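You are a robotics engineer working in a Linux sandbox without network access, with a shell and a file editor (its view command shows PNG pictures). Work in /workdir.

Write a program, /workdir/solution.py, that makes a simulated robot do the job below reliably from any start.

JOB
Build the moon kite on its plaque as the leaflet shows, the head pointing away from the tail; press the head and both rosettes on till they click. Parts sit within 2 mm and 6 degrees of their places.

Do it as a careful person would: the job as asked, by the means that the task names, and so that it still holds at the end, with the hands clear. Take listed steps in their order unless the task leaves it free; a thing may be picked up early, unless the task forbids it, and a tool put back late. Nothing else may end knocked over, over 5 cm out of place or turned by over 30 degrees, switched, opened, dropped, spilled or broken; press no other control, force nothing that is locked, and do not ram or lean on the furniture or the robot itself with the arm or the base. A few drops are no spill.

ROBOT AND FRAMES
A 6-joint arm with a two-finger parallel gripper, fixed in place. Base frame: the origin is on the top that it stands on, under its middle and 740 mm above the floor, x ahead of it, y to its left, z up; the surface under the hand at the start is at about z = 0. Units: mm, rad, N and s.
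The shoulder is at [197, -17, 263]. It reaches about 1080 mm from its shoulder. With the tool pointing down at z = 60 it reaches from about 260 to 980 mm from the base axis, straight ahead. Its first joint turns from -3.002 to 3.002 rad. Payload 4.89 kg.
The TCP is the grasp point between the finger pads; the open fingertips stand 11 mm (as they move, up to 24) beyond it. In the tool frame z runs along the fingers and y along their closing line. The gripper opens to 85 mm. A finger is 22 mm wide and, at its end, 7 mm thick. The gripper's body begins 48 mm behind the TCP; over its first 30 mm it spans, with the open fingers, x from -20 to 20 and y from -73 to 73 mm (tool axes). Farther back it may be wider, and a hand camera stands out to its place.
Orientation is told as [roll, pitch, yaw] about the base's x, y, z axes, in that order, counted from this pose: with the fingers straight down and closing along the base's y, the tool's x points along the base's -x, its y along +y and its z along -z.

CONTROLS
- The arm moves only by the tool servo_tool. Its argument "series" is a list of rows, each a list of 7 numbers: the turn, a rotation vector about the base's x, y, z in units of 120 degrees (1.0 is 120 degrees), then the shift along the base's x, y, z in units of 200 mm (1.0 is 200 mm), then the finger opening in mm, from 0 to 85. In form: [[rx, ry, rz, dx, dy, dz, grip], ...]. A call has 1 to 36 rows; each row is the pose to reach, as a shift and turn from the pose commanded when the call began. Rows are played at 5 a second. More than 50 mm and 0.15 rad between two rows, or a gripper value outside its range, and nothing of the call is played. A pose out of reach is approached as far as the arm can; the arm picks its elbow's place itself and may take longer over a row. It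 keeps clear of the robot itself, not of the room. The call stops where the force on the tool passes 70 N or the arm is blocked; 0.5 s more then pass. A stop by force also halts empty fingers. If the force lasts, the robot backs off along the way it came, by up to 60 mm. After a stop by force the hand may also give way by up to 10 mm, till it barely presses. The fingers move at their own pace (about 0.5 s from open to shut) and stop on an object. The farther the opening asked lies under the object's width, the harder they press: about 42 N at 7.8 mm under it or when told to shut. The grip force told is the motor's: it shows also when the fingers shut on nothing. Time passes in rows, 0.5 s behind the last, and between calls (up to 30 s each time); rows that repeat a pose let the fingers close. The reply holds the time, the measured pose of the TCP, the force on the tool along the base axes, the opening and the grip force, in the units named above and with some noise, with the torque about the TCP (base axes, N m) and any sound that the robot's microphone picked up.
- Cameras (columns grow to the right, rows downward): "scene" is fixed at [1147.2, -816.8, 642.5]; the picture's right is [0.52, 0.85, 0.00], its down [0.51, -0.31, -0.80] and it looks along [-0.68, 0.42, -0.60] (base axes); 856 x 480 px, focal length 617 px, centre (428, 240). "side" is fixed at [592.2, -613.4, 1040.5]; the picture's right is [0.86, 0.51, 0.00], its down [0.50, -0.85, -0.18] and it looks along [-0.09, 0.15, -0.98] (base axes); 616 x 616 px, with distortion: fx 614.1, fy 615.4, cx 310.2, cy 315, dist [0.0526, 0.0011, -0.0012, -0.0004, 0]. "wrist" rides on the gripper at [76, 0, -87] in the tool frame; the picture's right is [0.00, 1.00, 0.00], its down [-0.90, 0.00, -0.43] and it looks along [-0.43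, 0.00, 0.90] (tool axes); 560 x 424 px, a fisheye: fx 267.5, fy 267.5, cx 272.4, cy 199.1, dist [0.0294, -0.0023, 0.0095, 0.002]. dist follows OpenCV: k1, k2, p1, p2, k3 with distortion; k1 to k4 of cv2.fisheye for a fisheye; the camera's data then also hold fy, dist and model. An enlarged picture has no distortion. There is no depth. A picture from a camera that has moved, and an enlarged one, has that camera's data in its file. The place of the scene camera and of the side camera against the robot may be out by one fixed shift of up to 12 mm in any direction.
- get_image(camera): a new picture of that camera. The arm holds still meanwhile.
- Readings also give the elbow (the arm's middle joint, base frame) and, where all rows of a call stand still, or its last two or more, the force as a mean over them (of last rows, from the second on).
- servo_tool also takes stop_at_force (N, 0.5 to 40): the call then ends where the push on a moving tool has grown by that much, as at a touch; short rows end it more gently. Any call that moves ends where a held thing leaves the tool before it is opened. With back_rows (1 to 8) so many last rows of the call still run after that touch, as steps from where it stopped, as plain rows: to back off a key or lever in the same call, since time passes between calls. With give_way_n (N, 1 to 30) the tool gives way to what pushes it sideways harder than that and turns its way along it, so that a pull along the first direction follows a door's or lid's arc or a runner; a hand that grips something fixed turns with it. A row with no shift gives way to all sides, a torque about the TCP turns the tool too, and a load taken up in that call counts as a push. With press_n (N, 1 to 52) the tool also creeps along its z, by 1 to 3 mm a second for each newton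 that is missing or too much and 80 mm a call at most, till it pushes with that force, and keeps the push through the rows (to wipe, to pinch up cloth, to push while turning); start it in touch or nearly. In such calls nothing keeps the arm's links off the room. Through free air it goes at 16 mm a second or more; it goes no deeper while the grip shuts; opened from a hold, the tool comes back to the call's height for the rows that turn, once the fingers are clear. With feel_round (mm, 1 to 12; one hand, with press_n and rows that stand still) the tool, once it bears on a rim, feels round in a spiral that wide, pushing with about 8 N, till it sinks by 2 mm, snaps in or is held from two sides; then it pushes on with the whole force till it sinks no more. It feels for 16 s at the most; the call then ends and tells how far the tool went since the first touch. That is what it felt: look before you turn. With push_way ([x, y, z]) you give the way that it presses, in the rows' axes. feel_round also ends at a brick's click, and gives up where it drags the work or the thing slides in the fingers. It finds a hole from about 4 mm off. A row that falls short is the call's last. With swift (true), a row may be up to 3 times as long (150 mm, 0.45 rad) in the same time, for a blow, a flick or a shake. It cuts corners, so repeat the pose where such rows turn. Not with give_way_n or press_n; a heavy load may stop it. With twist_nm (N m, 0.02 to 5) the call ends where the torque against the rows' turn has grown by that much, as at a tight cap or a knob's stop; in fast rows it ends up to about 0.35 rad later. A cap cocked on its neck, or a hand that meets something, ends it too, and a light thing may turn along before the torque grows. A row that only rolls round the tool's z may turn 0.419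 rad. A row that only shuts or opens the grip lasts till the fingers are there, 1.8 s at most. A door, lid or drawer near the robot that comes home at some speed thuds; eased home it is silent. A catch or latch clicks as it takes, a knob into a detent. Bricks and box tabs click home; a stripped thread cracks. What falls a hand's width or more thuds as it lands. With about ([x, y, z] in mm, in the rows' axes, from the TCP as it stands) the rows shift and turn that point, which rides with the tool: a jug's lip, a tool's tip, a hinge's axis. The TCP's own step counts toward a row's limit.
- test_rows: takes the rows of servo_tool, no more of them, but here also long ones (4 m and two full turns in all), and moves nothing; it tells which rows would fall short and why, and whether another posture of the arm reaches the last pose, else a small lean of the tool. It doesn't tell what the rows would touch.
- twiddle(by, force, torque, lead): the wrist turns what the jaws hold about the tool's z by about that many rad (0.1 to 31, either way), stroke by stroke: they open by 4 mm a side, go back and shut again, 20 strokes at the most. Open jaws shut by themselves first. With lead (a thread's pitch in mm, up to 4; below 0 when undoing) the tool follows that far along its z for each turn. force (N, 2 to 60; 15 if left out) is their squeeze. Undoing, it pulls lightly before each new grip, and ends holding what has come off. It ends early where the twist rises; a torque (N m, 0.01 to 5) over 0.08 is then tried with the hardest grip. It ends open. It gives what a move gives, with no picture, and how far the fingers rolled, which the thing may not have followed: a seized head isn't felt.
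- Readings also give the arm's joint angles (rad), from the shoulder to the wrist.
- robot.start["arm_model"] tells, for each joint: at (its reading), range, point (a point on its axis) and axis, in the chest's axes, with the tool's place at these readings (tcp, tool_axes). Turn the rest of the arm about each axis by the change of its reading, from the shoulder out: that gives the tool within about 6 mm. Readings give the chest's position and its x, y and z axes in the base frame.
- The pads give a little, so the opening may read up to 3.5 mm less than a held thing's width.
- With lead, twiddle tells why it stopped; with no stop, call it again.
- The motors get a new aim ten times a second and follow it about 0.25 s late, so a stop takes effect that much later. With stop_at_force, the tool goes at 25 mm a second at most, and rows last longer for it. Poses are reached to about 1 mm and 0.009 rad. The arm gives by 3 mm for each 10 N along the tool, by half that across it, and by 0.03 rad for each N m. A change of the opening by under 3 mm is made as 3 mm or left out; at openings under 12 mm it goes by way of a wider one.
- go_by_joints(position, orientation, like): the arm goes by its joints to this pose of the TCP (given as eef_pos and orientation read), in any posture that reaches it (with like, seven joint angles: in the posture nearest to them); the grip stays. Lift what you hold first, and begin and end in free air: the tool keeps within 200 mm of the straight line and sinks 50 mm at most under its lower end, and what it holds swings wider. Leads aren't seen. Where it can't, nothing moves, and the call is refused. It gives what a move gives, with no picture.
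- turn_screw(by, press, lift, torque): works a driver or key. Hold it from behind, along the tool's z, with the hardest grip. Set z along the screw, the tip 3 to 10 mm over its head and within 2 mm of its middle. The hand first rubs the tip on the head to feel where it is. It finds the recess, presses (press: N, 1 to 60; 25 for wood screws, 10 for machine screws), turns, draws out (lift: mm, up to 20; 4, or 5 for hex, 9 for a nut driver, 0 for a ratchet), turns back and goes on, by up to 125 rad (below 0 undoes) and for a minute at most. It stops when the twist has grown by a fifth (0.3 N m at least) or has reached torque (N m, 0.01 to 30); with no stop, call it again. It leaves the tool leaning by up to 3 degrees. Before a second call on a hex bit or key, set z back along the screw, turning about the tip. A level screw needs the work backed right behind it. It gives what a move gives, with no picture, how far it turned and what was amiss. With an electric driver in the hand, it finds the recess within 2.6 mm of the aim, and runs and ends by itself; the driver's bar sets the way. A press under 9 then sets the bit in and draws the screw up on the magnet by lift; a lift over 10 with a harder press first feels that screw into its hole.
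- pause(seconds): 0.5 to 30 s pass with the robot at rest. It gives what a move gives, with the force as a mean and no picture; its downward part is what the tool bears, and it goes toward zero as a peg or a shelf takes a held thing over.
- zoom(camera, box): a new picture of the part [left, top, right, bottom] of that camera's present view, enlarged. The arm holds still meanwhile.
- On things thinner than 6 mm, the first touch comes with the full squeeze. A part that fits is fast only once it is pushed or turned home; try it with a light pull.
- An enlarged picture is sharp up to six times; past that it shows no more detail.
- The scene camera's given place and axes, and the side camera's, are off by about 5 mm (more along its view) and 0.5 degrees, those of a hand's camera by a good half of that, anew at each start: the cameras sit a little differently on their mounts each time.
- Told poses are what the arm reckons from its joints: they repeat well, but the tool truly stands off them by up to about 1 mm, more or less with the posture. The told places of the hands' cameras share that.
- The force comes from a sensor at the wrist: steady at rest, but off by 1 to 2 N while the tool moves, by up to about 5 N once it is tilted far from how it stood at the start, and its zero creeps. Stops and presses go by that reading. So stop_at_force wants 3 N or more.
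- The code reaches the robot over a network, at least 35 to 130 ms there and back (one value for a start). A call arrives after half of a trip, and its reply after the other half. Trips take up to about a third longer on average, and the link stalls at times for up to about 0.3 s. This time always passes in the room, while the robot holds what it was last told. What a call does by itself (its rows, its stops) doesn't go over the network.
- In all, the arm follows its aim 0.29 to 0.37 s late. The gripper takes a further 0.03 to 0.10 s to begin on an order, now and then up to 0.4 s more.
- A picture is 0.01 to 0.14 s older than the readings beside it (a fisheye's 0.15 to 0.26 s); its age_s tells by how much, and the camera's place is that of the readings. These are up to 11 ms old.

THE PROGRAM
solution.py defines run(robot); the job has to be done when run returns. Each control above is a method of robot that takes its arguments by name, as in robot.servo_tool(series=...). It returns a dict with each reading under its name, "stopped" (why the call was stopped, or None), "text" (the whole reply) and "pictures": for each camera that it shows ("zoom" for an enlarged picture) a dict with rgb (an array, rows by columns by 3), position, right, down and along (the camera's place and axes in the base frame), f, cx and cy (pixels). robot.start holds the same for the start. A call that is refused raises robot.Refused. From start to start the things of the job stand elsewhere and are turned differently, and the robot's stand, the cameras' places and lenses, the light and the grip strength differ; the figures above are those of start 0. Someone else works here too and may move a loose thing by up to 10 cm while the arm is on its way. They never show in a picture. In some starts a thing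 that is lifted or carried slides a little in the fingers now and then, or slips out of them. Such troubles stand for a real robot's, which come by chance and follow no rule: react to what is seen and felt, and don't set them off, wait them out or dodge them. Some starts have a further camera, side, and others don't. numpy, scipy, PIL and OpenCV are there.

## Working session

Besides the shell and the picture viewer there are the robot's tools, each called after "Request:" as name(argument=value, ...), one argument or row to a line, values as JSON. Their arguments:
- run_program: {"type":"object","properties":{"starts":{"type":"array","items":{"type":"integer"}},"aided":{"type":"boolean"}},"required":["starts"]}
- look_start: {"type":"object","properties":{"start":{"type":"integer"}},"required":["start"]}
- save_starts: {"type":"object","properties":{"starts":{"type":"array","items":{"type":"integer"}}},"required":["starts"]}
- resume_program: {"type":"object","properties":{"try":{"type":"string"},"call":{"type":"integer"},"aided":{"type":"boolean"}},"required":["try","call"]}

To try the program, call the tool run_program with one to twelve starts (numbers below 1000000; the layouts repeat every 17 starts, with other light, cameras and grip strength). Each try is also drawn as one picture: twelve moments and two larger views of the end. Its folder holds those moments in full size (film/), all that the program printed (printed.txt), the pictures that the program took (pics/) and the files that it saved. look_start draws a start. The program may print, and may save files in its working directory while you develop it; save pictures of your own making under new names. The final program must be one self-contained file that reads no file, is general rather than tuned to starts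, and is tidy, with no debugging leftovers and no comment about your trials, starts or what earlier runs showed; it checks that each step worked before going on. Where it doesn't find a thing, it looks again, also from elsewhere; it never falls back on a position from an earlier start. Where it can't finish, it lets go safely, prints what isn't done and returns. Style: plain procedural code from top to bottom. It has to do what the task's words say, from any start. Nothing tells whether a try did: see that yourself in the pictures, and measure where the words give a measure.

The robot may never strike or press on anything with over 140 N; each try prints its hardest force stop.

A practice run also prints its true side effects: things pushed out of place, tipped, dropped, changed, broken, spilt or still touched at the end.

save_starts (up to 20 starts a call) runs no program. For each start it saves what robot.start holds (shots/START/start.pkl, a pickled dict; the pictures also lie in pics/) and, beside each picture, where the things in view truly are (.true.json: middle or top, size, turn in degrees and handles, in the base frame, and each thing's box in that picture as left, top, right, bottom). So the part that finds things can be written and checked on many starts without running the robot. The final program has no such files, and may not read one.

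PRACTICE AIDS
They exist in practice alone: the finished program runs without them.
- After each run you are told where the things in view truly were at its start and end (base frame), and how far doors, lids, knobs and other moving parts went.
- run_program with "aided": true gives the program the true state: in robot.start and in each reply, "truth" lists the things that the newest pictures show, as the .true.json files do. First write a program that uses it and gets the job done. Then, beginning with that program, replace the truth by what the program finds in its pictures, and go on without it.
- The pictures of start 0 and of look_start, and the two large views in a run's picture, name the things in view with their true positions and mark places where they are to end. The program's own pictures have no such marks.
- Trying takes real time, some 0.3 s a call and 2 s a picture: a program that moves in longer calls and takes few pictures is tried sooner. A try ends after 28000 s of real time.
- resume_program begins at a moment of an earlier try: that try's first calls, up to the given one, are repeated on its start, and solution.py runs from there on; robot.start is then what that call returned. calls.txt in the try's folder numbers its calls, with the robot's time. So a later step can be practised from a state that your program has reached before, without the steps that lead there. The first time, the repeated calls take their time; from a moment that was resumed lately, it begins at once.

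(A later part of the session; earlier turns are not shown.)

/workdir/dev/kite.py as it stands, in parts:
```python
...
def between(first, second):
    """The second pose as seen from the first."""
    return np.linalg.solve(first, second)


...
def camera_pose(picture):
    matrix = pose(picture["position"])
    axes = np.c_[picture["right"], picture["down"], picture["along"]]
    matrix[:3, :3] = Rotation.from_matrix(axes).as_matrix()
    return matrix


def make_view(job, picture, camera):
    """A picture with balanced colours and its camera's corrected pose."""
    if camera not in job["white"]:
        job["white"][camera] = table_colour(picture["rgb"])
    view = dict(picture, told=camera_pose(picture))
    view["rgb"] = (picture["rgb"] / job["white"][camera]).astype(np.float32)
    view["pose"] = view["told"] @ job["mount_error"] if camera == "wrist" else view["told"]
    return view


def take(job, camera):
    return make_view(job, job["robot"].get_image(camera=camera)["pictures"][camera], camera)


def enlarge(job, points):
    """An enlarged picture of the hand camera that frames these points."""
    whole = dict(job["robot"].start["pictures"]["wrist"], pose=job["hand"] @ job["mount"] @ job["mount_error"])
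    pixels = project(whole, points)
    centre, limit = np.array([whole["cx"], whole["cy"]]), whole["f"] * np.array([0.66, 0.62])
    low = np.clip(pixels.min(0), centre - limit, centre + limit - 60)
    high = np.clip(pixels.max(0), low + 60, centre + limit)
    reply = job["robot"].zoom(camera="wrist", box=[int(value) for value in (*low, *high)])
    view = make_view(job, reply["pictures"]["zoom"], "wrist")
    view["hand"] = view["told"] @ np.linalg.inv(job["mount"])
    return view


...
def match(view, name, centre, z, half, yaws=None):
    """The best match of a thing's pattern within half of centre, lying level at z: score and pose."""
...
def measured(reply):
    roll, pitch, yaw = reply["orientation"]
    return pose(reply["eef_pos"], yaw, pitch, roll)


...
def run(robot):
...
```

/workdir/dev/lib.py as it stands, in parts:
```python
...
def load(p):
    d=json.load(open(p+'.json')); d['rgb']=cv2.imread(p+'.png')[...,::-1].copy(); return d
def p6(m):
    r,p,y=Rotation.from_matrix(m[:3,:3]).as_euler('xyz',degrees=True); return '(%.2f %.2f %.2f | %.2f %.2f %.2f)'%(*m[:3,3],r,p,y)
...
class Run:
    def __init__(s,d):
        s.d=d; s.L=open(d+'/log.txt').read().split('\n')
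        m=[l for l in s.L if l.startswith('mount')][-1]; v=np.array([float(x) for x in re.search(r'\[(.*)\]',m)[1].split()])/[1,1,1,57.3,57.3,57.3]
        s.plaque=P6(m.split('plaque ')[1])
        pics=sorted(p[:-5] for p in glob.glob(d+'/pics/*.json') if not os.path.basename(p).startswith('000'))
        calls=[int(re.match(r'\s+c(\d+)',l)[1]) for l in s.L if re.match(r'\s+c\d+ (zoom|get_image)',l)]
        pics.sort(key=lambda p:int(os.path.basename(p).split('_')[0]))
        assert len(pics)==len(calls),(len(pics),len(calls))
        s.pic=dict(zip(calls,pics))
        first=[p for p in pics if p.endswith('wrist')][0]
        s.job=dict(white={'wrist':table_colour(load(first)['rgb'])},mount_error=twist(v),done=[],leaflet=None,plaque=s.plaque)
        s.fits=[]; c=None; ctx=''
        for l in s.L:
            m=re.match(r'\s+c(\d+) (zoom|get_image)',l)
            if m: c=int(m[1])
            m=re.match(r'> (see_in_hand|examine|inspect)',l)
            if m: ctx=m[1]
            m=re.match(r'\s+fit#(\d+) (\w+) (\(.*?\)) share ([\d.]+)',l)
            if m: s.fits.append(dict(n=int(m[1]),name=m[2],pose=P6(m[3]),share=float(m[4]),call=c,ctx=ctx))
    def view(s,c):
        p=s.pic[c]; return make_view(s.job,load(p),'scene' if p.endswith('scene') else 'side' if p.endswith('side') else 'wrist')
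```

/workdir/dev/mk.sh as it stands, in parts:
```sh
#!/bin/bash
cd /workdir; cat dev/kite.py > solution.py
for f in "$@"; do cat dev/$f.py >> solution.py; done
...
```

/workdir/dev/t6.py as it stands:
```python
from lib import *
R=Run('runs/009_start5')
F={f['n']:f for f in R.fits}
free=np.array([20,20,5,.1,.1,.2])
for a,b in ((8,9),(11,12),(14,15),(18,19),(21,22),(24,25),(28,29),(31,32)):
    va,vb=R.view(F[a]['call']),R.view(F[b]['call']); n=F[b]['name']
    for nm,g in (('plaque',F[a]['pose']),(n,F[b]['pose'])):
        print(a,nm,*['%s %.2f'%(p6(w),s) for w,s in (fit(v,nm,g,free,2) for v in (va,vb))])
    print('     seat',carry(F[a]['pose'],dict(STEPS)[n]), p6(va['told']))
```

```bash
cd /workdir && python3 dev/t6.py
```

```text
8 plaque (499.74 -318.18 0.23 | 0.13 0.03 -175.24) 0.50 (499.62 -318.27 0.11 | 0.11 0.07 -175.23) 0.47
8 tail (493.26 -236.75 60.90 | -0.36 0.35 -175.74) 0.54 (493.15 -236.87 60.91 | -0.22 0.26 -175.71) 0.70
     seat [ 493.11 -238.39   36.07] (569.90 -231.60 163.20 | 154.49 0.29 -85.49)
11 plaque (499.71 -318.50 0.28 | 0.14 0.07 -175.23) 0.48 (499.59 -318.59 0.15 | 0.13 0.06 -175.23) 0.47
11 tail (492.27 -236.53 60.89 | 0.14 0.05 -175.22) 0.55 (492.17 -236.64 60.90 | 0.20 -0.04 -175.19) 0.70
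     seat [ 493.04 -238.7    36.08] (569.30 -229.90 162.80 | 154.21 -0.13 -84.98)
14 plaque (499.58 -318.20 0.17 | 0.16 0.10 -175.20) 0.60 (499.49 -318.35 0.13 | 0.17 0.06 -175.20) 0.57
14 tail (492.53 -238.60 36.12 | -0.01 0.03 -175.37) 0.19 (492.54 -238.70 35.89 | 0.36 -0.04 -175.43) 0.88
     seat [ 492.85 -238.4    35.96] (569.30 -231.30 197.50 | 154.23 -0.10 -85.00)
18 plaque (500.66 -318.03 -0.51 | 0.31 0.05 -175.20) 0.33 (500.81 -317.89 -0.11 | 0.21 0.14 -175.14) 0.24
18 wing (500.10 -335.20 61.46 | 0.56 0.21 -175.11) 0.74 (500.03 -335.38 61.48 | -0.44 0.08 -175.02) 0.79
     seat [ 502.15 -335.89   35.55] (576.90 -335.40 162.60 | 154.67 0.05 -85.14)
21 plaque (500.79 -318.14 -0.38 | 0.25 0.04 -175.17) 0.34 (500.87 -317.97 0.17 | 0.19 0.13 -175.12) 0.24
21 wing (501.54 -334.51 60.02 | 1.06 0.34 -175.10) 0.74 (501.44 -334.73 60.16 | 0.16 0.19 -175.01) 0.83
     seat [ 502.29 -336.02   35.67] (578.00 -333.50 161.40 | 154.81 -0.64 -85.13)
24 plaque (500.88 -317.94 -0.33 | 0.25 0.08 -175.18) 0.40 (501.04 -317.66 0.31 | 0.23 0.19 -175.11) 0.33
24 wing (502.19 -335.53 36.39 | -2.12 -0.41 -175.19) 0.36 (502.13 -335.63 36.30 | -1.77 -0.27 -175.19) 0.77
     seat [ 502.39 -335.89   35.7 ] (578.50 -329.10 197.00 | 154.44 0.03 -85.35)
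28 plaque (500.09 -318.43 -0.15 | -0.02 0.30 -175.20) 0.36 (500.25 -318.25 -0.22 | -0.05 0.13 -175.19) 0.01
28 waist (497.68 -286.77 60.47 | 0.12 0.11 -85.89) 0.65 (497.76 -286.81 60.49 | 0.21 0.12 -85.90) 0.81
     seat [ 497.56 -287.52   41.82] (505.30 -211.00 163.40 | 154.62 -0.09 -5.51)
31 plaque (500.07 -318.42 -0.19 | -0.07 0.22 -175.22) 0.45 (500.12 -318.39 -0.21 | -0.07 0.16 -175.23) 0.00
31 waist (496.86 -286.93 42.63 | 2.13 0.73 -85.51) 0.20 (497.04 -287.17 41.84 | -0.04 0.06 -85.37) 0.83
     seat [ 497.42 -287.56   41.83] (503.80 -211.10 203.50 | 154.58 -0.13 -4.90)
```

```bash
cd /workdir && cat > dev/t7.py <<'EOF'
from lib import *
for d in ('runs/009_start5','runs/009_start0'):
    R=Run(d); st=pickle.load(open('shots/%s/start.pkl'%d.split('start')[1],'rb'))
    mount=between(measured(st),camera_pose(st['pictures']['wrist'])); print(st['eef_pos'],st['orientation'],p6(mount))
    h=None;k=0
    for l in R.L:
        m=re.match(r'\s+c(\d+) servo_tool.*? t\d+ \[(.*?)\] \[(.*?)\]',l)
        if m: h=measured(dict(eef_pos=eval(m[2]),orientation=eval(m[3]))); last=m[3]
        m=re.match(r'\s+c(\d+) get_image.*wrist',l)
        if m and k<14:
            k+=1; c=camera_pose(load(R.pic[int(m[1])])); print(m[1],last,p6(between(h,c)),'hand diff',p6(between(h,c@np.linalg.inv(mount))))
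EOF
python3 dev/t7.py
```

```text
[504.6, -383.7, 297.5] [0.0, 0.0, 0.0] (-76.50 1.10 87.60 | 154.53 0.00 89.96)
5 -0.001, 0.002, 1.623 (-75.67 0.15 87.35 | 154.50 0.01 90.00) hand diff (0.88 -0.91 -0.21 | -0.01 -0.03 0.04)
7 0.005, -0.002, -0.175 (-76.67 0.86 87.35 | 154.57 0.03 90.04) hand diff (-0.24 -0.17 -0.31 | -0.03 0.04 0.08)
9 -0.003, 0.0, -2.17 (-76.68 -0.93 87.30 | 154.48 0.01 90.03) hand diff (-0.11 -1.95 -0.23 | -0.01 -0.05 0.07)
52 -0.005, 0.0, -3.063 (-75.95 -0.67 87.40 | 154.49 0.01 90.01) hand diff (0.60 -1.72 -0.16 | -0.01 -0.03 0.05)
59 0.002, -0.005, -3.054 (-75.83 -0.66 87.58 | 154.50 -0.02 90.00) hand diff (0.72 -1.67 0.02 | 0.02 -0.03 0.04)
68 0.002, -0.005, -3.054 (-75.83 -0.66 87.28 | 154.52 0.01 89.98) hand diff (0.68 -1.75 -0.31 | -0.01 -0.01 0.02)
85 0.0, 0.003, -3.056 (-75.78 -0.45 87.07 | 154.50 0.05 89.96) hand diff (0.76 -1.62 -0.49 | -0.05 -0.03 -0.00)
92 0.01, 0.005, -3.056 (-76.05 -0.67 87.33 | 154.53 -0.06 89.97) hand diff (0.45 -1.66 -0.27 | 0.06 0.00 0.01)
101 0.0, -0.002, -3.06 (-76.03 -0.59 87.55 | 154.56 0.03 89.98) hand diff (0.43 -1.71 -0.09 | -0.03 0.03 0.02)
116 0.002, 0.002, -1.667 (-77.10 -0.12 87.45 | 154.50 0.02 90.01) hand diff (-0.57 -1.18 -0.12 | -0.02 -0.02 0.05)
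125 0.002, 0.002, -1.656 (-76.81 -0.35 87.35 | 154.47 -0.02 89.99) hand diff (-0.22 -1.38 -0.17 | 0.02 -0.06 0.03)
137 0.0, -0.007, -0.265 (-76.91 0.41 87.24 | 154.50 -0.04 89.92) hand diff (-0.37 -0.68 -0.32 | 0.04 -0.03 -0.04)
147 0.002, -0.005, -0.267 (-76.96 0.77 87.38 | 154.51 0.07 90.01) hand diff (-0.45 -0.36 -0.20 | -0.07 -0.01 0.06)
160 0.005, 0.38, -0.002 (-76.44 0.76 87.05 | 154.62 0.03 90.01) hand diff (-0.08 -0.33 -0.67 | -0.03 0.09 0.05)
[117.4, -628.4, 306.3] [0.0, 0.0, 0.0] (-76.30 0.40 87.10 | 154.42 0.02 90.00)
5 0.002, 0.002, 1.636 (-75.94 0.11 87.05 | 154.47 0.12 89.98) hand diff (0.29 -0.46 -0.12 | -0.10 0.05 -0.02)
7 0.0, 0.0, -0.164 (-76.51 0.52 87.40 | 154.46 -0.00 90.03) hand diff (-0.27 0.20 0.25 | 0.02 0.04 0.04)
9 -0.002, 0.0, -2.166 (-76.69 -0.53 87.40 | 154.62 -0.08 89.99) hand diff (-0.68 -0.79 0.04 | 0.10 0.19 -0.00)
28 -0.004, -0.002, 0.105 (-76.40 0.08 87.15 | 154.47 -0.06 90.03) hand diff (-0.18 -0.15 -0.01 | 0.08 0.05 0.03)
37 -0.002, -0.002, 0.105 (-76.18 0.43 87.15 | 154.44 -0.04 90.02) hand diff (0.09 0.16 0.03 | 0.06 0.02 0.03)
50 -0.005, -0.003, 0.096 (-76.30 0.51 86.93 | 154.43 -0.02 90.05) hand diff (-0.00 0.25 -0.17 | 0.04 0.00 0.06)
59 0.004, -0.002, 0.105 (-76.14 0.45 87.35 | 154.48 -0.04 89.99) hand diff (0.08 0.13 0.18 | 0.06 0.05 -0.00)
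74 0.0, 0.0, -1.644 (-76.70 -0.11 87.30 | 154.55 -0.06 89.98) hand diff (-0.59 -0.41 0.03 | 0.08 0.13 -0.02)
83 -0.002, 0.004, -1.644 (-76.96 -0.08 87.29 | 154.49 -0.10 89.99) hand diff (-0.76 -0.30 0.11 | 0.12 0.06 -0.01)
96 0.003, -0.002, -0.525 (-76.54 0.43 87.15 | 154.51 -0.06 90.00) hand diff (-0.37 0.16 -0.06 | 0.08 0.08 0.01)
107 -0.002, -0.004, -0.526 (-76.62 0.35 87.21 | 154.47 -0.05 90.06) hand diff (-0.39 0.15 0.05 | 0.07 0.05 0.07)
121 0.0, 0.003, 0.0 (-76.66 0.50 87.17 | 154.42 0.00 90.03) hand diff (-0.36 0.17 0.07 | 0.02 -0.00 0.04)
131 0.0, 0.0, 0.0 (-76.30 0.50 87.20 | 154.47 0.02 90.00) hand diff (-0.07 0.11 0.04 | 0.00 0.04 0.01)
144 0.0, 0.002, 0.098 (-76.37 0.76 87.35 | 154.44 0.00 90.01) hand diff (-0.09 0.40 0.23 | 0.02 0.01 0.01)
```

```bash
cd /workdir
python3 - <<'EOF'
s=open('dev/kite.py').read()
def rep(a,b):
    global s
    assert s.count(a)>=1,a
    s=s.replace(a,b)
rep('''    view["pose"] = view["told"] @ job["mount_error"] if camera == "wrist" else view["told"]
    return view''','''    view["pose"] = view["told"]
    if camera == "wrist":
        view["hand"] = view["told"] @ np.linalg.inv(job["mount"])
        view["hand"][:3, 3] = job["reply"]["eef_pos"]
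        view["told"] = view["hand"] @ job["mount"]
        view["pose"] = view["told"] @ job["mount_error"]
    return view''')
rep('''    view = make_view(job, reply["pictures"]["zoom"], "wrist")
    view["hand"] = view["told"] @ np.linalg.inv(job["mount"])
    return view''','''    return make_view(job, reply["pictures"]["zoom"], "wrist")''')
open('dev/kite.py','w').write(s)
l=open('dev/lib.py').read()
l=l.replace('''        s.fits=[];''','''        st=pickle.load(open('shots/%d/start.pkl'%(int(d.split('start')[1])%17),'rb')); s.job['mount']=between(measured(st),camera_pose(st['pictures']['wrist']))
        s.fits=[];''').replace('''        p=s.pic[c]; return''','''        p=s.pic[c]; s.job['reply']={'eef_pos':(camera_pose(load(p))@np.linalg.inv(s.job['mount']))[:3,3]}; return''')
open('dev/lib.py','w').write(l)
EOF
cat > dev/t8.py <<'EOF'
from lib import *
import kite
out=[]
for d in sorted(glob.glob('runs/00[79]_start*')):
    R=Run(d); seen=set()
    for f in R.fits:
        if f['name']=='rosette' and f['share']>.45 and f['call'] not in seen and R.pic[f['call']].endswith('zoom'):
            seen.add(f['call']); v=R.view(f['call']); v['rgb']=v['rgb'].astype(np.float16); out.append((d,f,v))
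    print(d,len(out))
pickle.dump(out,open('/tmp/ros.pkl','wb'))
EOF
python3 dev/t8.py
```

```text
runs/007_start0 10
runs/007_start1 20
runs/007_start2 30
runs/007_start3 39
runs/009_start0 49
runs/009_start3 59
runs/009_start4 69
runs/009_start5 92
```

```bash
cd /workdir && sed -n 1,420p dev/kite.py
```

```text
"""Builds the moon kite on its plaque in the leaflet's order.

Things are found by their paint, then measured by fitting their known edges to
enlarged pictures of the hand camera. Each part is lined up over its pegs from
pictures that show both, let down under a force stop, and checked afterwards.

Lengths are in mm, angles in rad, poses are 4 x 4 matrices in the base frame.
The hand's frame lies at the TCP, with z up the fingers and y along their closing line.
A part's frame lies on its top face, over the tall peg that it goes on (the waist
piece's midway between its holes). The plaque's lies on the table, y toward the head.
"""
import cv2
import numpy as np
from scipy.ndimage import gaussian_filter1d, map_coordinates
from scipy.spatial.transform import Rotation

# ---------------------------------------------------------------- constants

# Hue from, to (degrees); saturation from, to; brightness from, to (the table's is 1).
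PAINTS = {
    "red": (342, 370, 0.52, 1.0, 0.3, 9.0),
    "blue": (205, 250, 0.35, 1.0, 0.25, 9.0),
    "green": (110, 170, 0.3, 1.0, 0.2, 9.0),
    "yellow": (37, 62, 0.48, 1.0, 0.5, 9.0),
    "orange": (10, 32, 0.6, 1.0, 0.55, 9.0),
    "pink": (305, 343, 0.26, 0.65, 0.35, 9.0),
    "cane": (25, 45, 0.26, 0.6, 0.55, 9.0),
    "walnut": (345, 387, 0.1, 0.65, 0.15, 0.75),
    "grey": (0, 360, 0.0, 0.14, 0.5, 9.0),
}

# The leaflet's steps: the part, and the place of its frame on the plaque.
STEPS = [
    ("tail", (0, -80, 36)),
    ("wing", (0, 18, 36)),
    ("waist", (0, -31, 42)),
    ("rosette", (0, -80, 56)),
    ("rosette", (0, 18, 56)),
    ("bow", (0, 84, 36)),
    ("head", (0, 84, 50)),
]

BORDER = 2.25                 # width of the yellow border printed on the parts
TRIES = 3                     # times that a part is taken up before it is given up
CARRY_Z = 62.0                # underside of a carried part: clears the pegs and the rosettes
SURVEY_Z = 335.0              # the hand passes over the leaflet at this height
LEAFLET_LEAN = np.radians(62)
LEAFLET_SIZE = (420.0, 300.0)
LEAFLET_PICTURES = [(-150, 220), (-50, 220), (50, 220), (150, 220), (-150, 133), (-50, 133), (-102, 50), (101, 50)]

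FIRST_AXIS = np.array([60.0, 0.0, 263.0])      # the first joint's axis, at shoulder height
UPPER_ARM, FOREARM, WRIST_OFFSET, WRIST_LINK, HAND_LENGTH = 425.0, 392.0, 134.0, 100.0, 242.0
UP = np.array([0.0, 0.0, 1.0])

# Spreads (mm, rad) that a fit may stray from its guess: x, y, z, then turns about them.
ON_TABLE = np.array([20, 20, 0.3, 0.002, 0.002, 0.2])
ANY_WAY = np.array([10, 10, 5, 0.1, 0.1, 0.2])


class Trouble(Exception):
    """The job cannot go on."""


# ---------------------------------------------------------------- poses

def pose(position=(0, 0, 0), yaw=0.0, pitch=0.0, roll=0.0):
    matrix = np.eye(4)
    matrix[:3, :3] = Rotation.from_euler("xyz", [roll, pitch, yaw]).as_matrix()
    matrix[:3, 3] = position
    return matrix


def twist(six):
    """The pose for a shift and a rotation vector."""
    matrix = pose(six[:3])
    matrix[:3, :3] = Rotation.from_rotvec(six[3:]).as_matrix()
    return matrix


def untwist(matrix):
    return np.r_[matrix[:3, 3], Rotation.from_matrix(matrix[:3, :3]).as_rotvec()]


def between(first, second):
    """The second pose as seen from the first."""
    return np.linalg.solve(first, second)


def carry(matrix, points):
    return np.asarray(points, float) @ matrix[:3, :3].T + matrix[:3, 3]


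def raised(matrix, by):
    return pose((0, 0, by)) @ matrix


def yaw_of(matrix):
    """The turn about the vertical that is left when the tilt is taken out."""
    return np.arctan2(matrix[1, 0] - matrix[0, 1], matrix[0, 0] + matrix[1, 1])


def tilt_of(matrix):
    """The rotation vector that tips the vertical to the pose's z axis."""
    axis = np.cross(UP, matrix[:3, 2])
    return unit(axis) * np.arctan2(np.linalg.norm(axis), matrix[2, 2])


def levelled(matrix, z):
    return pose((*matrix[:2, 3], z), yaw_of(matrix))


def wrap(angle):
    return (angle + np.pi) % (2 * np.pi) - np.pi


def unit(vectors):
    return vectors / (np.linalg.norm(vectors, axis=-1, keepdims=True) + 1e-12)


# ---------------------------------------------------------------- shapes of the things

def arc(x, y, radius, start, end):
    angles = np.radians(np.linspace(start, end, 48))
    return np.c_[x + radius * np.cos(angles), y + radius * np.sin(angles)]


def box(left, right, low, high):
    return np.array([(left, low), (right, low), (right, high), (left, high)], float)


def lens(y1, radius1, y2, radius2):
    """The outline, anticlockwise, between two arcs centred on the y axis; a negative radius bulges down."""
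    y = (radius1 ** 2 - radius2 ** 2 + y2 ** 2 - y1 ** 2) / (2 * (y2 - y1))
    x = np.linspace(-1, 1, 80) * np.sqrt(radius1 ** 2 - (y - y1) ** 2)
    lower = np.c_[x, y1 + np.sign(radius1) * np.sqrt(radius1 ** 2 - x ** 2)]
    upper = np.c_[x, y2 + np.sign(radius2) * np.sqrt(radius2 ** 2 - x ** 2)]
    return np.vstack([lower, upper[-2:0:-1]])


def edge(outline, z, inside, outside=None, spacing=2.0, side=0, bevel=0.0):
    """Points along an anticlockwise outline, with the paints on both sides (None: any other).

    A point with side -1 counts where the wall under it faces away from the camera,
    one with side 1 where it faces the camera."""
    closed = np.vstack([outline, outline[:1]])
    length = np.r_[0, np.cumsum(np.linalg.norm(np.diff(closed, axis=0), axis=1))]
    count = int(length[-1] / spacing)
    at = (np.arange(count) + 0.5) * length[-1] / count
    before, points, after = (np.c_[np.interp(at + d, length, closed[:, 0]), np.interp(at + d, length, closed[:, 1]),
                                   np.full(count, float(z))] for d in (-0.3, 0.0, 0.3))
    return {"points": points, "normals": np.cross(unit(after - before), UP),
            "inside": inside, "outside": outside, "side": side, "bevel": bevel}


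def holes(paint, centres):
    return [edge(arc(x, y, 3.37, 360, 7.5), 0, paint, spacing=1.0) for x, y in centres]


def bordered(paint, outline, field, centres, spacing=2.0):
    """Pattern and edges of a part that has a painted field inside a yellow border."""
    return {"outline": outline, "pattern": [(paint, 0, [field])],
            "edges": [edge(field, 0, paint, "yellow", spacing), edge(outline, 0, "yellow", None, spacing, side=-1)]
            + holes(paint, centres)}


def waist_outline(inset):
    end = arc(48.95, 0, 11 - inset, -79.7, 79.7)
    half = np.vstack([end, [(0, 20.05 - inset / 0.984)]])
    return np.vstack([half, -half])


def make_things():
    """Each thing's pattern (to find it), edges (to measure it) and grips (x, y, turn of the hand, width)."""
    bars = [box(-5, 5, -110, 110), box(-58, 58, -73, -63), box(-70, 70, 18, 28), box(-44, 44, 75, 85)]
    board = box(-119.85, 119.85, -124.85, 124.85)
    bow = np.vstack([arc(0, -142, 149.98, 60.6, 119.4), arc(-70, -18, 7.98, 122, 297),
                     arc(0, -142, 133.92, 119.4, 60.6), arc(70, -18, 7.98, -117, 58)])
    head = np.vstack([arc(0, 0, 13.9, 156.4, 383.6), arc(0, 28.7, 2.6, 23.6, 156.4)])
    head_field = np.vstack([arc(0, 0, 11.7, 156.4, 383.6), [(0, 29.1)]])
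    disc, dome = arc(0, 0, 11.83, 0, 352.5), arc(0, 0, 4.96, 0, 352.5)
    things = {
        "plaque": {"outline": board, "pattern": [("walnut", 20, [board]), ("cane", 30, bars)],
                   "edges": [edge(board, 20, "walnut", "grey", 4.0, side=-1, bevel=2.9),
                             edge(board, 5.8, "walnut", "grey", 4.0, side=1, bevel=2.9)]
                   + [edge(bar - 0.08 * np.sign(bar - bar.mean(0)), 30, "cane", "walnut", side=-1, bevel=1.0)
                      for bar in bars]},
        "tail": bordered("blue", lens(67.7, -91.75, 135, -111.8), lens(68.1, -89.85, 134.6, -113.7),
                         [(0, 0), (-48, 12), (48, 12)]),
        "wing": bordered("red", lens(313.7, -335.8, -134, 167.95), lens(319.7, -339.4, -134.8, 166.4),
                         [(0, 0), (-60, 5), (60, 5)]),
        "waist": bordered("green", waist_outline(0), waist_outline(BORDER), [(-49, 0), (49, 0)], 1.5),
        "bow": {"outline": bow, "pattern": [("yellow", 0, [bow])],
                "edges": [edge(bow, 0, "yellow", spacing=1.5)] + holes("yellow", [(0, 0), (-34, -4.2), (34, -4.2)])},
        "head": bordered("orange", head, head_field, [], 0.8),
        "rosette": {"outline": disc, "pattern": [("pink", 0, [disc]), ("yellow", 0, [dome])],
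                    "edges": [edge(disc, 0, "pink", None, 0.8, side=-1, bevel=1.8),
                              edge(disc, -14, "pink", None, 0.8, side=1), edge(dome, 0, "yellow", "pink", 0.6)]},
    }
    flank, slant = np.radians(23.6), np.radians(10.3)
    grips = {
        "tail": [(0, -0.4, 0, 47.6)],
        "wing": [(0, 6, 0, 56)],
        "waist": [(0, 0, slant, 39.4), (0, 0, -slant, 39.4)],
        "bow": [(0, -0.2, 0, 16.3)],
        "head": [(0, 0, np.pi / 2 + turn, 28) for turn in (0, flank / 2, -flank / 2, flank, -flank)] + [(0, 8.7, 0, 45.2)],
        "rosette": [(0, 0, turn, 24) for turn in np.radians(np.arange(0, 180, 15))],
    }
    for name, some in grips.items():
        things[name]["grips"] = [(x, y, turn + half, width) for x, y, turn, width in some for half in (0, np.pi)]
        things[name]["height"] = 14.0 if name in ("head", "rosette") else 6.0
    return things


THINGS = make_things()


# ---------------------------------------------------------------- pictures

def table_colour(rgb):
    pixels = rgb[::4, ::4].reshape(-1, 3).astype(float)
    level = pixels.mean(1)
    pale = (np.ptp(pixels, axis=1) < 0.35 * pixels.max(1)) & (level > 0.6 * np.percentile(level, 90))
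    return np.median(pixels[pale] if pale.any() else pixels, axis=0)


def camera_pose(picture):
    matrix = pose(picture["position"])
    axes = np.c_[picture["right"], picture["down"], picture["along"]]
    matrix[:3, :3] = Rotation.from_matrix(axes).as_matrix()
    return matrix


def make_view(job, picture, camera):
    """A picture with balanced colours and its camera's corrected pose."""
    if camera not in job["white"]:
        job["white"][camera] = table_colour(picture["rgb"])
    view = dict(picture, told=camera_pose(picture))
    view["rgb"] = (picture["rgb"] / job["white"][camera]).astype(np.float32)
    view["pose"] = view["told"]
    if camera == "wrist":
        view["hand"] = view["told"] @ np.linalg.inv(job["mount"])
        view["hand"][:3, 3] = job["reply"]["eef_pos"]
        view["told"] = view["hand"] @ job["mount"]
        view["pose"] = view["told"] @ job["mount_error"]
    return view


def take(job, camera):
    return make_view(job, job["robot"].get_image(camera=camera)["pictures"][camera], camera)


def enlarge(job, points):
    """An enlarged picture of the hand camera that frames these points."""
    whole = dict(job["robot"].start["pictures"]["wrist"], pose=job["hand"] @ job["mount"] @ job["mount_error"])
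    pixels = project(whole, points)
    centre, limit = np.array([whole["cx"], whole["cy"]]), whole["f"] * np.array([0.66, 0.62])
    low = np.clip(pixels.min(0), centre - limit, centre + limit - 60)
    high = np.clip(pixels.max(0), low + 60, centre + limit)
    reply = job["robot"].zoom(camera="wrist", box=[int(value) for value in (*low, *high)])
    return make_view(job, reply["pictures"]["zoom"], "wrist")


def look_at(job, name, where, margin):
    outline = THINGS[name]["outline"]
    grown = outline + margin * unit(outline - outline.mean(0))
    return enlarge(job, carry(where, np.c_[grown, np.zeros(len(grown))]))


def project(view, points):
    """Pixel column and row of points; far outside the picture for those behind the camera."""
    local = (points - view["pose"][:3, 3]) @ view["pose"][:3, :3]
    xy = local[..., :2] / np.maximum(local[..., 2:], 1e-3)
    if view.get("dist") is not None:
        k, r = view["dist"], np.linalg.norm(xy, axis=-1, keepdims=True) + 1e-9
        if view.get("model") == "fisheye":
            t = np.arctan(r)
            xy = xy / r * t * (1 + k[0] * t ** 2 + k[1] * t ** 4 + k[2] * t ** 6 + k[3] * t ** 8)
        else:
            r = np.minimum(r, 1.5)
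            xy = xy * (1 + k[0] * r ** 2 + k[1] * r ** 4)
    return np.clip(xy * [view["f"], view.get("fy", view["f"])] + [view["cx"] - 0.5, view["cy"] - 0.5], -9999, 9999)


def colours_at(view, pixels):
    """Colours at a table of pixel places; black outside the picture."""
    return cv2.remap(view["rgb"], pixels.astype(np.float32), None, cv2.INTER_LINEAR)


def painted(colours, paint, shade=1.0):
    hue, saturation, value = cv2.split(cv2.cvtColor(colours, cv2.COLOR_RGB2HSV))
    h0, h1, s0, s1, v0, v1 = PAINTS[paint]
    return ((hue - h0) % 360 <= h1 - h0) & (saturation >= s0) & (saturation <= s1) & (value >= v0 * shade) & (value <= v1)


def plan_grid(centre, half, z, step):
    """Points of a level square about centre; rows run along y, columns along x."""
    ticks = np.arange(-int(half / step), int(half / step) + 1) * step
    x, y = np.meshgrid(centre[0] + ticks, centre[1] + ticks)
    return np.stack([x, y, np.full_like(x, z)], -1)


def filled(polygons, size, step):
    """A mask, like plan_grid's about the origin, of polygons given in mm."""
    mask = np.zeros((size, size), np.uint8)
    for polygon in polygons:
        cv2.fillPoly(mask, [np.round((polygon / step + size // 2) * 16).astype(np.int32)], 1, shift=4)
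    return mask


# ---------------------------------------------------------------- finding things

def match(view, name, centre, z, half, yaws=None):
    """The best match of a thing's pattern within half of centre, lying level at z: score and pose."""
    thing = THINGS[name]
    radius = np.linalg.norm(thing["outline"], axis=1).max()
    step = float(np.clip(radius / 40, 0.7, 3.0))
    size = 2 * int(radius / step + 5) + 1
    grids = [plan_grid(centre, half + size // 2 * step, z + height, step) for _, height, _ in thing["pattern"]]
    masks = [painted(colours_at(view, project(view, grid)), paint).astype(np.float32)
             for grid, (paint, _, _) in zip(grids, thing["pattern"])]
    if yaws is None:
        yaws = [0.0] if name == "rosette" else np.radians(np.arange(0, 360, 4))
    best = (-1.0, None)
    for yaw in yaws:
        turn, score = pose(yaw=yaw)[:2, :2].T, 0
        for mask, (_, _, polygons) in zip(masks, thing["pattern"]):
            inner = filled([polygon @ turn for polygon in polygons], size, step)
            ring = cv2.dilate(inner, np.ones((9, 9), np.uint8)) - inner
            kernel = (inner / inner.sum() - 0.7 * ring / ring.sum()).astype(np.float32)
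            score = score + cv2.matchTemplate(mask, kernel, cv2.TM_CCORR) / len(masks)
        _, top, _, (column, row) = cv2.minMaxLoc(score)
        if top > best[0]:
            x, y, _ = grids[0][row + size // 2, column + size // 2]
            best = (top, pose((x, y, z), yaw))
    return best


def spot(view, name, z, centre, half):
    """All matches of a thing in the view, within half of centre: scores and poses."""
    paint, height, polygons = THINGS[name]["pattern"][0]
    area, step = cv2.contourArea(polygons[0].astype(np.float32)), 2.5
    grid = plan_grid(centre, half, z + height, step)
    mask = painted(colours_at(view, project(view, grid)), paint).astype(np.uint8)
    mask = cv2.morphologyEx(mask, cv2.MORPH_CLOSE, np.ones((5, 5), np.uint8))
    _, _, stats, middles = cv2.connectedComponentsWithStats(mask)
    found = []
    for blob, (column, row) in zip(stats[1:], middles[1:]):
        middle = grid[int(row), int(column)]
        if 0.25 * area < blob[4] * step ** 2 < 5 * area and 150 < np.linalg.norm(middle[:2] - FIRST_AXIS[:2]) < 1080:
            found.append(match(view, name, middle, z, max(blob[2:4]) * step / 3 + 8))
    return found


def find_edges(view, name, where, reach):
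    """Looks for the thing's edges within reach (mm) of where they should be.

    Gives the model points whose edge was found, the normal of the plane through the
    camera and the edge as seen, and the number of points looked for."""
    eye = carry(np.linalg.inv(where), view["pose"][:3, 3])
    size = np.array(view["rgb"].shape[1::-1])
    points, planes, sought = [np.zeros((0, 3))], [np.zeros((0, 3))], 0
    for line in THINGS[name]["edges"]:
        normal, tangent = line["normals"], np.cross(UP, line["normals"])
        core = line["points"] - line["bevel"] * (normal + UP)
        across = unit(np.cross(tangent, eye - core))
        point = core + line["bevel"] * across
        pixel = project(view, carry(where, point))
        keep = (line["side"] * (((eye - point) * normal).sum(1)) >= 0) & ((pixel > 5) & (pixel < size - 6)).all(1)
        if not keep.any():
            continue
        point, across, tangent = point[keep], across[keep], tangent[keep]
        sought += len(point)
        step = 0.5 * np.linalg.norm(eye - point, axis=1).mean() / view["f"]
        offsets = np.arange(-int(reach / step) - 10, int(reach / step) + 11) * step
        rays = point[:, None] + across[:, None] * offsets[None, :, None]
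        colours = colours_at(view, project(view, carry(where, rays)))
        slope = np.linalg.norm(gaussian_filter1d(colours, 1.8, axis=1, order=1), axis=2)
        smooth = gaussian_filter1d(colours, 1.0, axis=1)
        inside = painted(smooth, line["inside"], 0.55)
        outside = painted(smooth, line["outside"], 0.55) if line["outside"] else ~inside
        if line["side"]:
            outside &= smooth.max(2) > (0.15 if line["outside"] else 0.3)
        gap = int(np.clip(1.0 / step, 2, 5))
        fits = np.roll(inside, gap, axis=1) & np.roll(outside, -gap, axis=1) & (np.abs(offsets) <= reach + step)
        peak = (slope >= np.roll(slope, 1, axis=1)) & (slope >= np.roll(slope, -1, axis=1)) & (slope > 0.015)
        merit = slope * (fits & peak) * (1 - 0.3 * np.abs(offsets) / (reach + step))
        rows = np.flatnonzero(merit.max(1) > 0)
        at = merit[rows].argmax(1)
        left, top, right = (slope[rows, at + d] for d in (-1, 0, 1))
        offset = offsets[at] + step * 0.5 * (left - right) / (left - 2 * top + right - 1e-9)
        seen = point[rows] + across[rows] * offset[:, None]
        points.append(point[rows])
        planes.append(unit(np.cross(tangent[rows], eye - seen)) @ where[:3, :3].T)
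    return np.vstack(points), np.vstack(planes), sought


def solve(jacobian, misses, strayed, spread, scale):
    """The step that best cancels the misses (mm), with little weight on outliers."""
    step = np.zeros(len(spread))
    for _ in range(8):
        weights = 1 / (1 + ((misses + jacobian @ step) / scale) ** 2) / 0.3 ** 2
        normal = jacobian.T @ (jacobian * weights[:, None]) + np.diag(spread ** -2.0)
        step = -np.linalg.solve(normal, jacobian.T @ (weights * misses) + strayed / spread ** 2)
    return step


def fit(view, name, guess, spread, reach=4.0):
    """Fits a thing's edges to the view: its pose, and the share of its edges that were seen there."""
    where, eye = guess, view["pose"][:3, 3]
    if name == "rosette":
        spread = spread * [1, 1, 1, 1, 1, 0.001]
    for within in (reach, reach, reach / 2, reach / 4 + 0.3, 0.8, 0.6):
        points, planes, sought = find_edges(view, name, where, within)
        misses = ((carry(where, points) - eye) * planes).sum(1)
        local = planes @ where[:3, :3]
        step = solve(np.c_[local, np.cross(points, local)], misses, untwist(between(guess, where)), spread, within / 4)
        where = where @ twist(step)
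    close = 0.2 + 0.4 * np.linalg.norm(eye - where[:3, 3]) / view["f"]
    count = (np.abs(((carry(where, points) - eye) * planes).sum(1)) < close).sum()
    return where, count / max(sought, 100)
```

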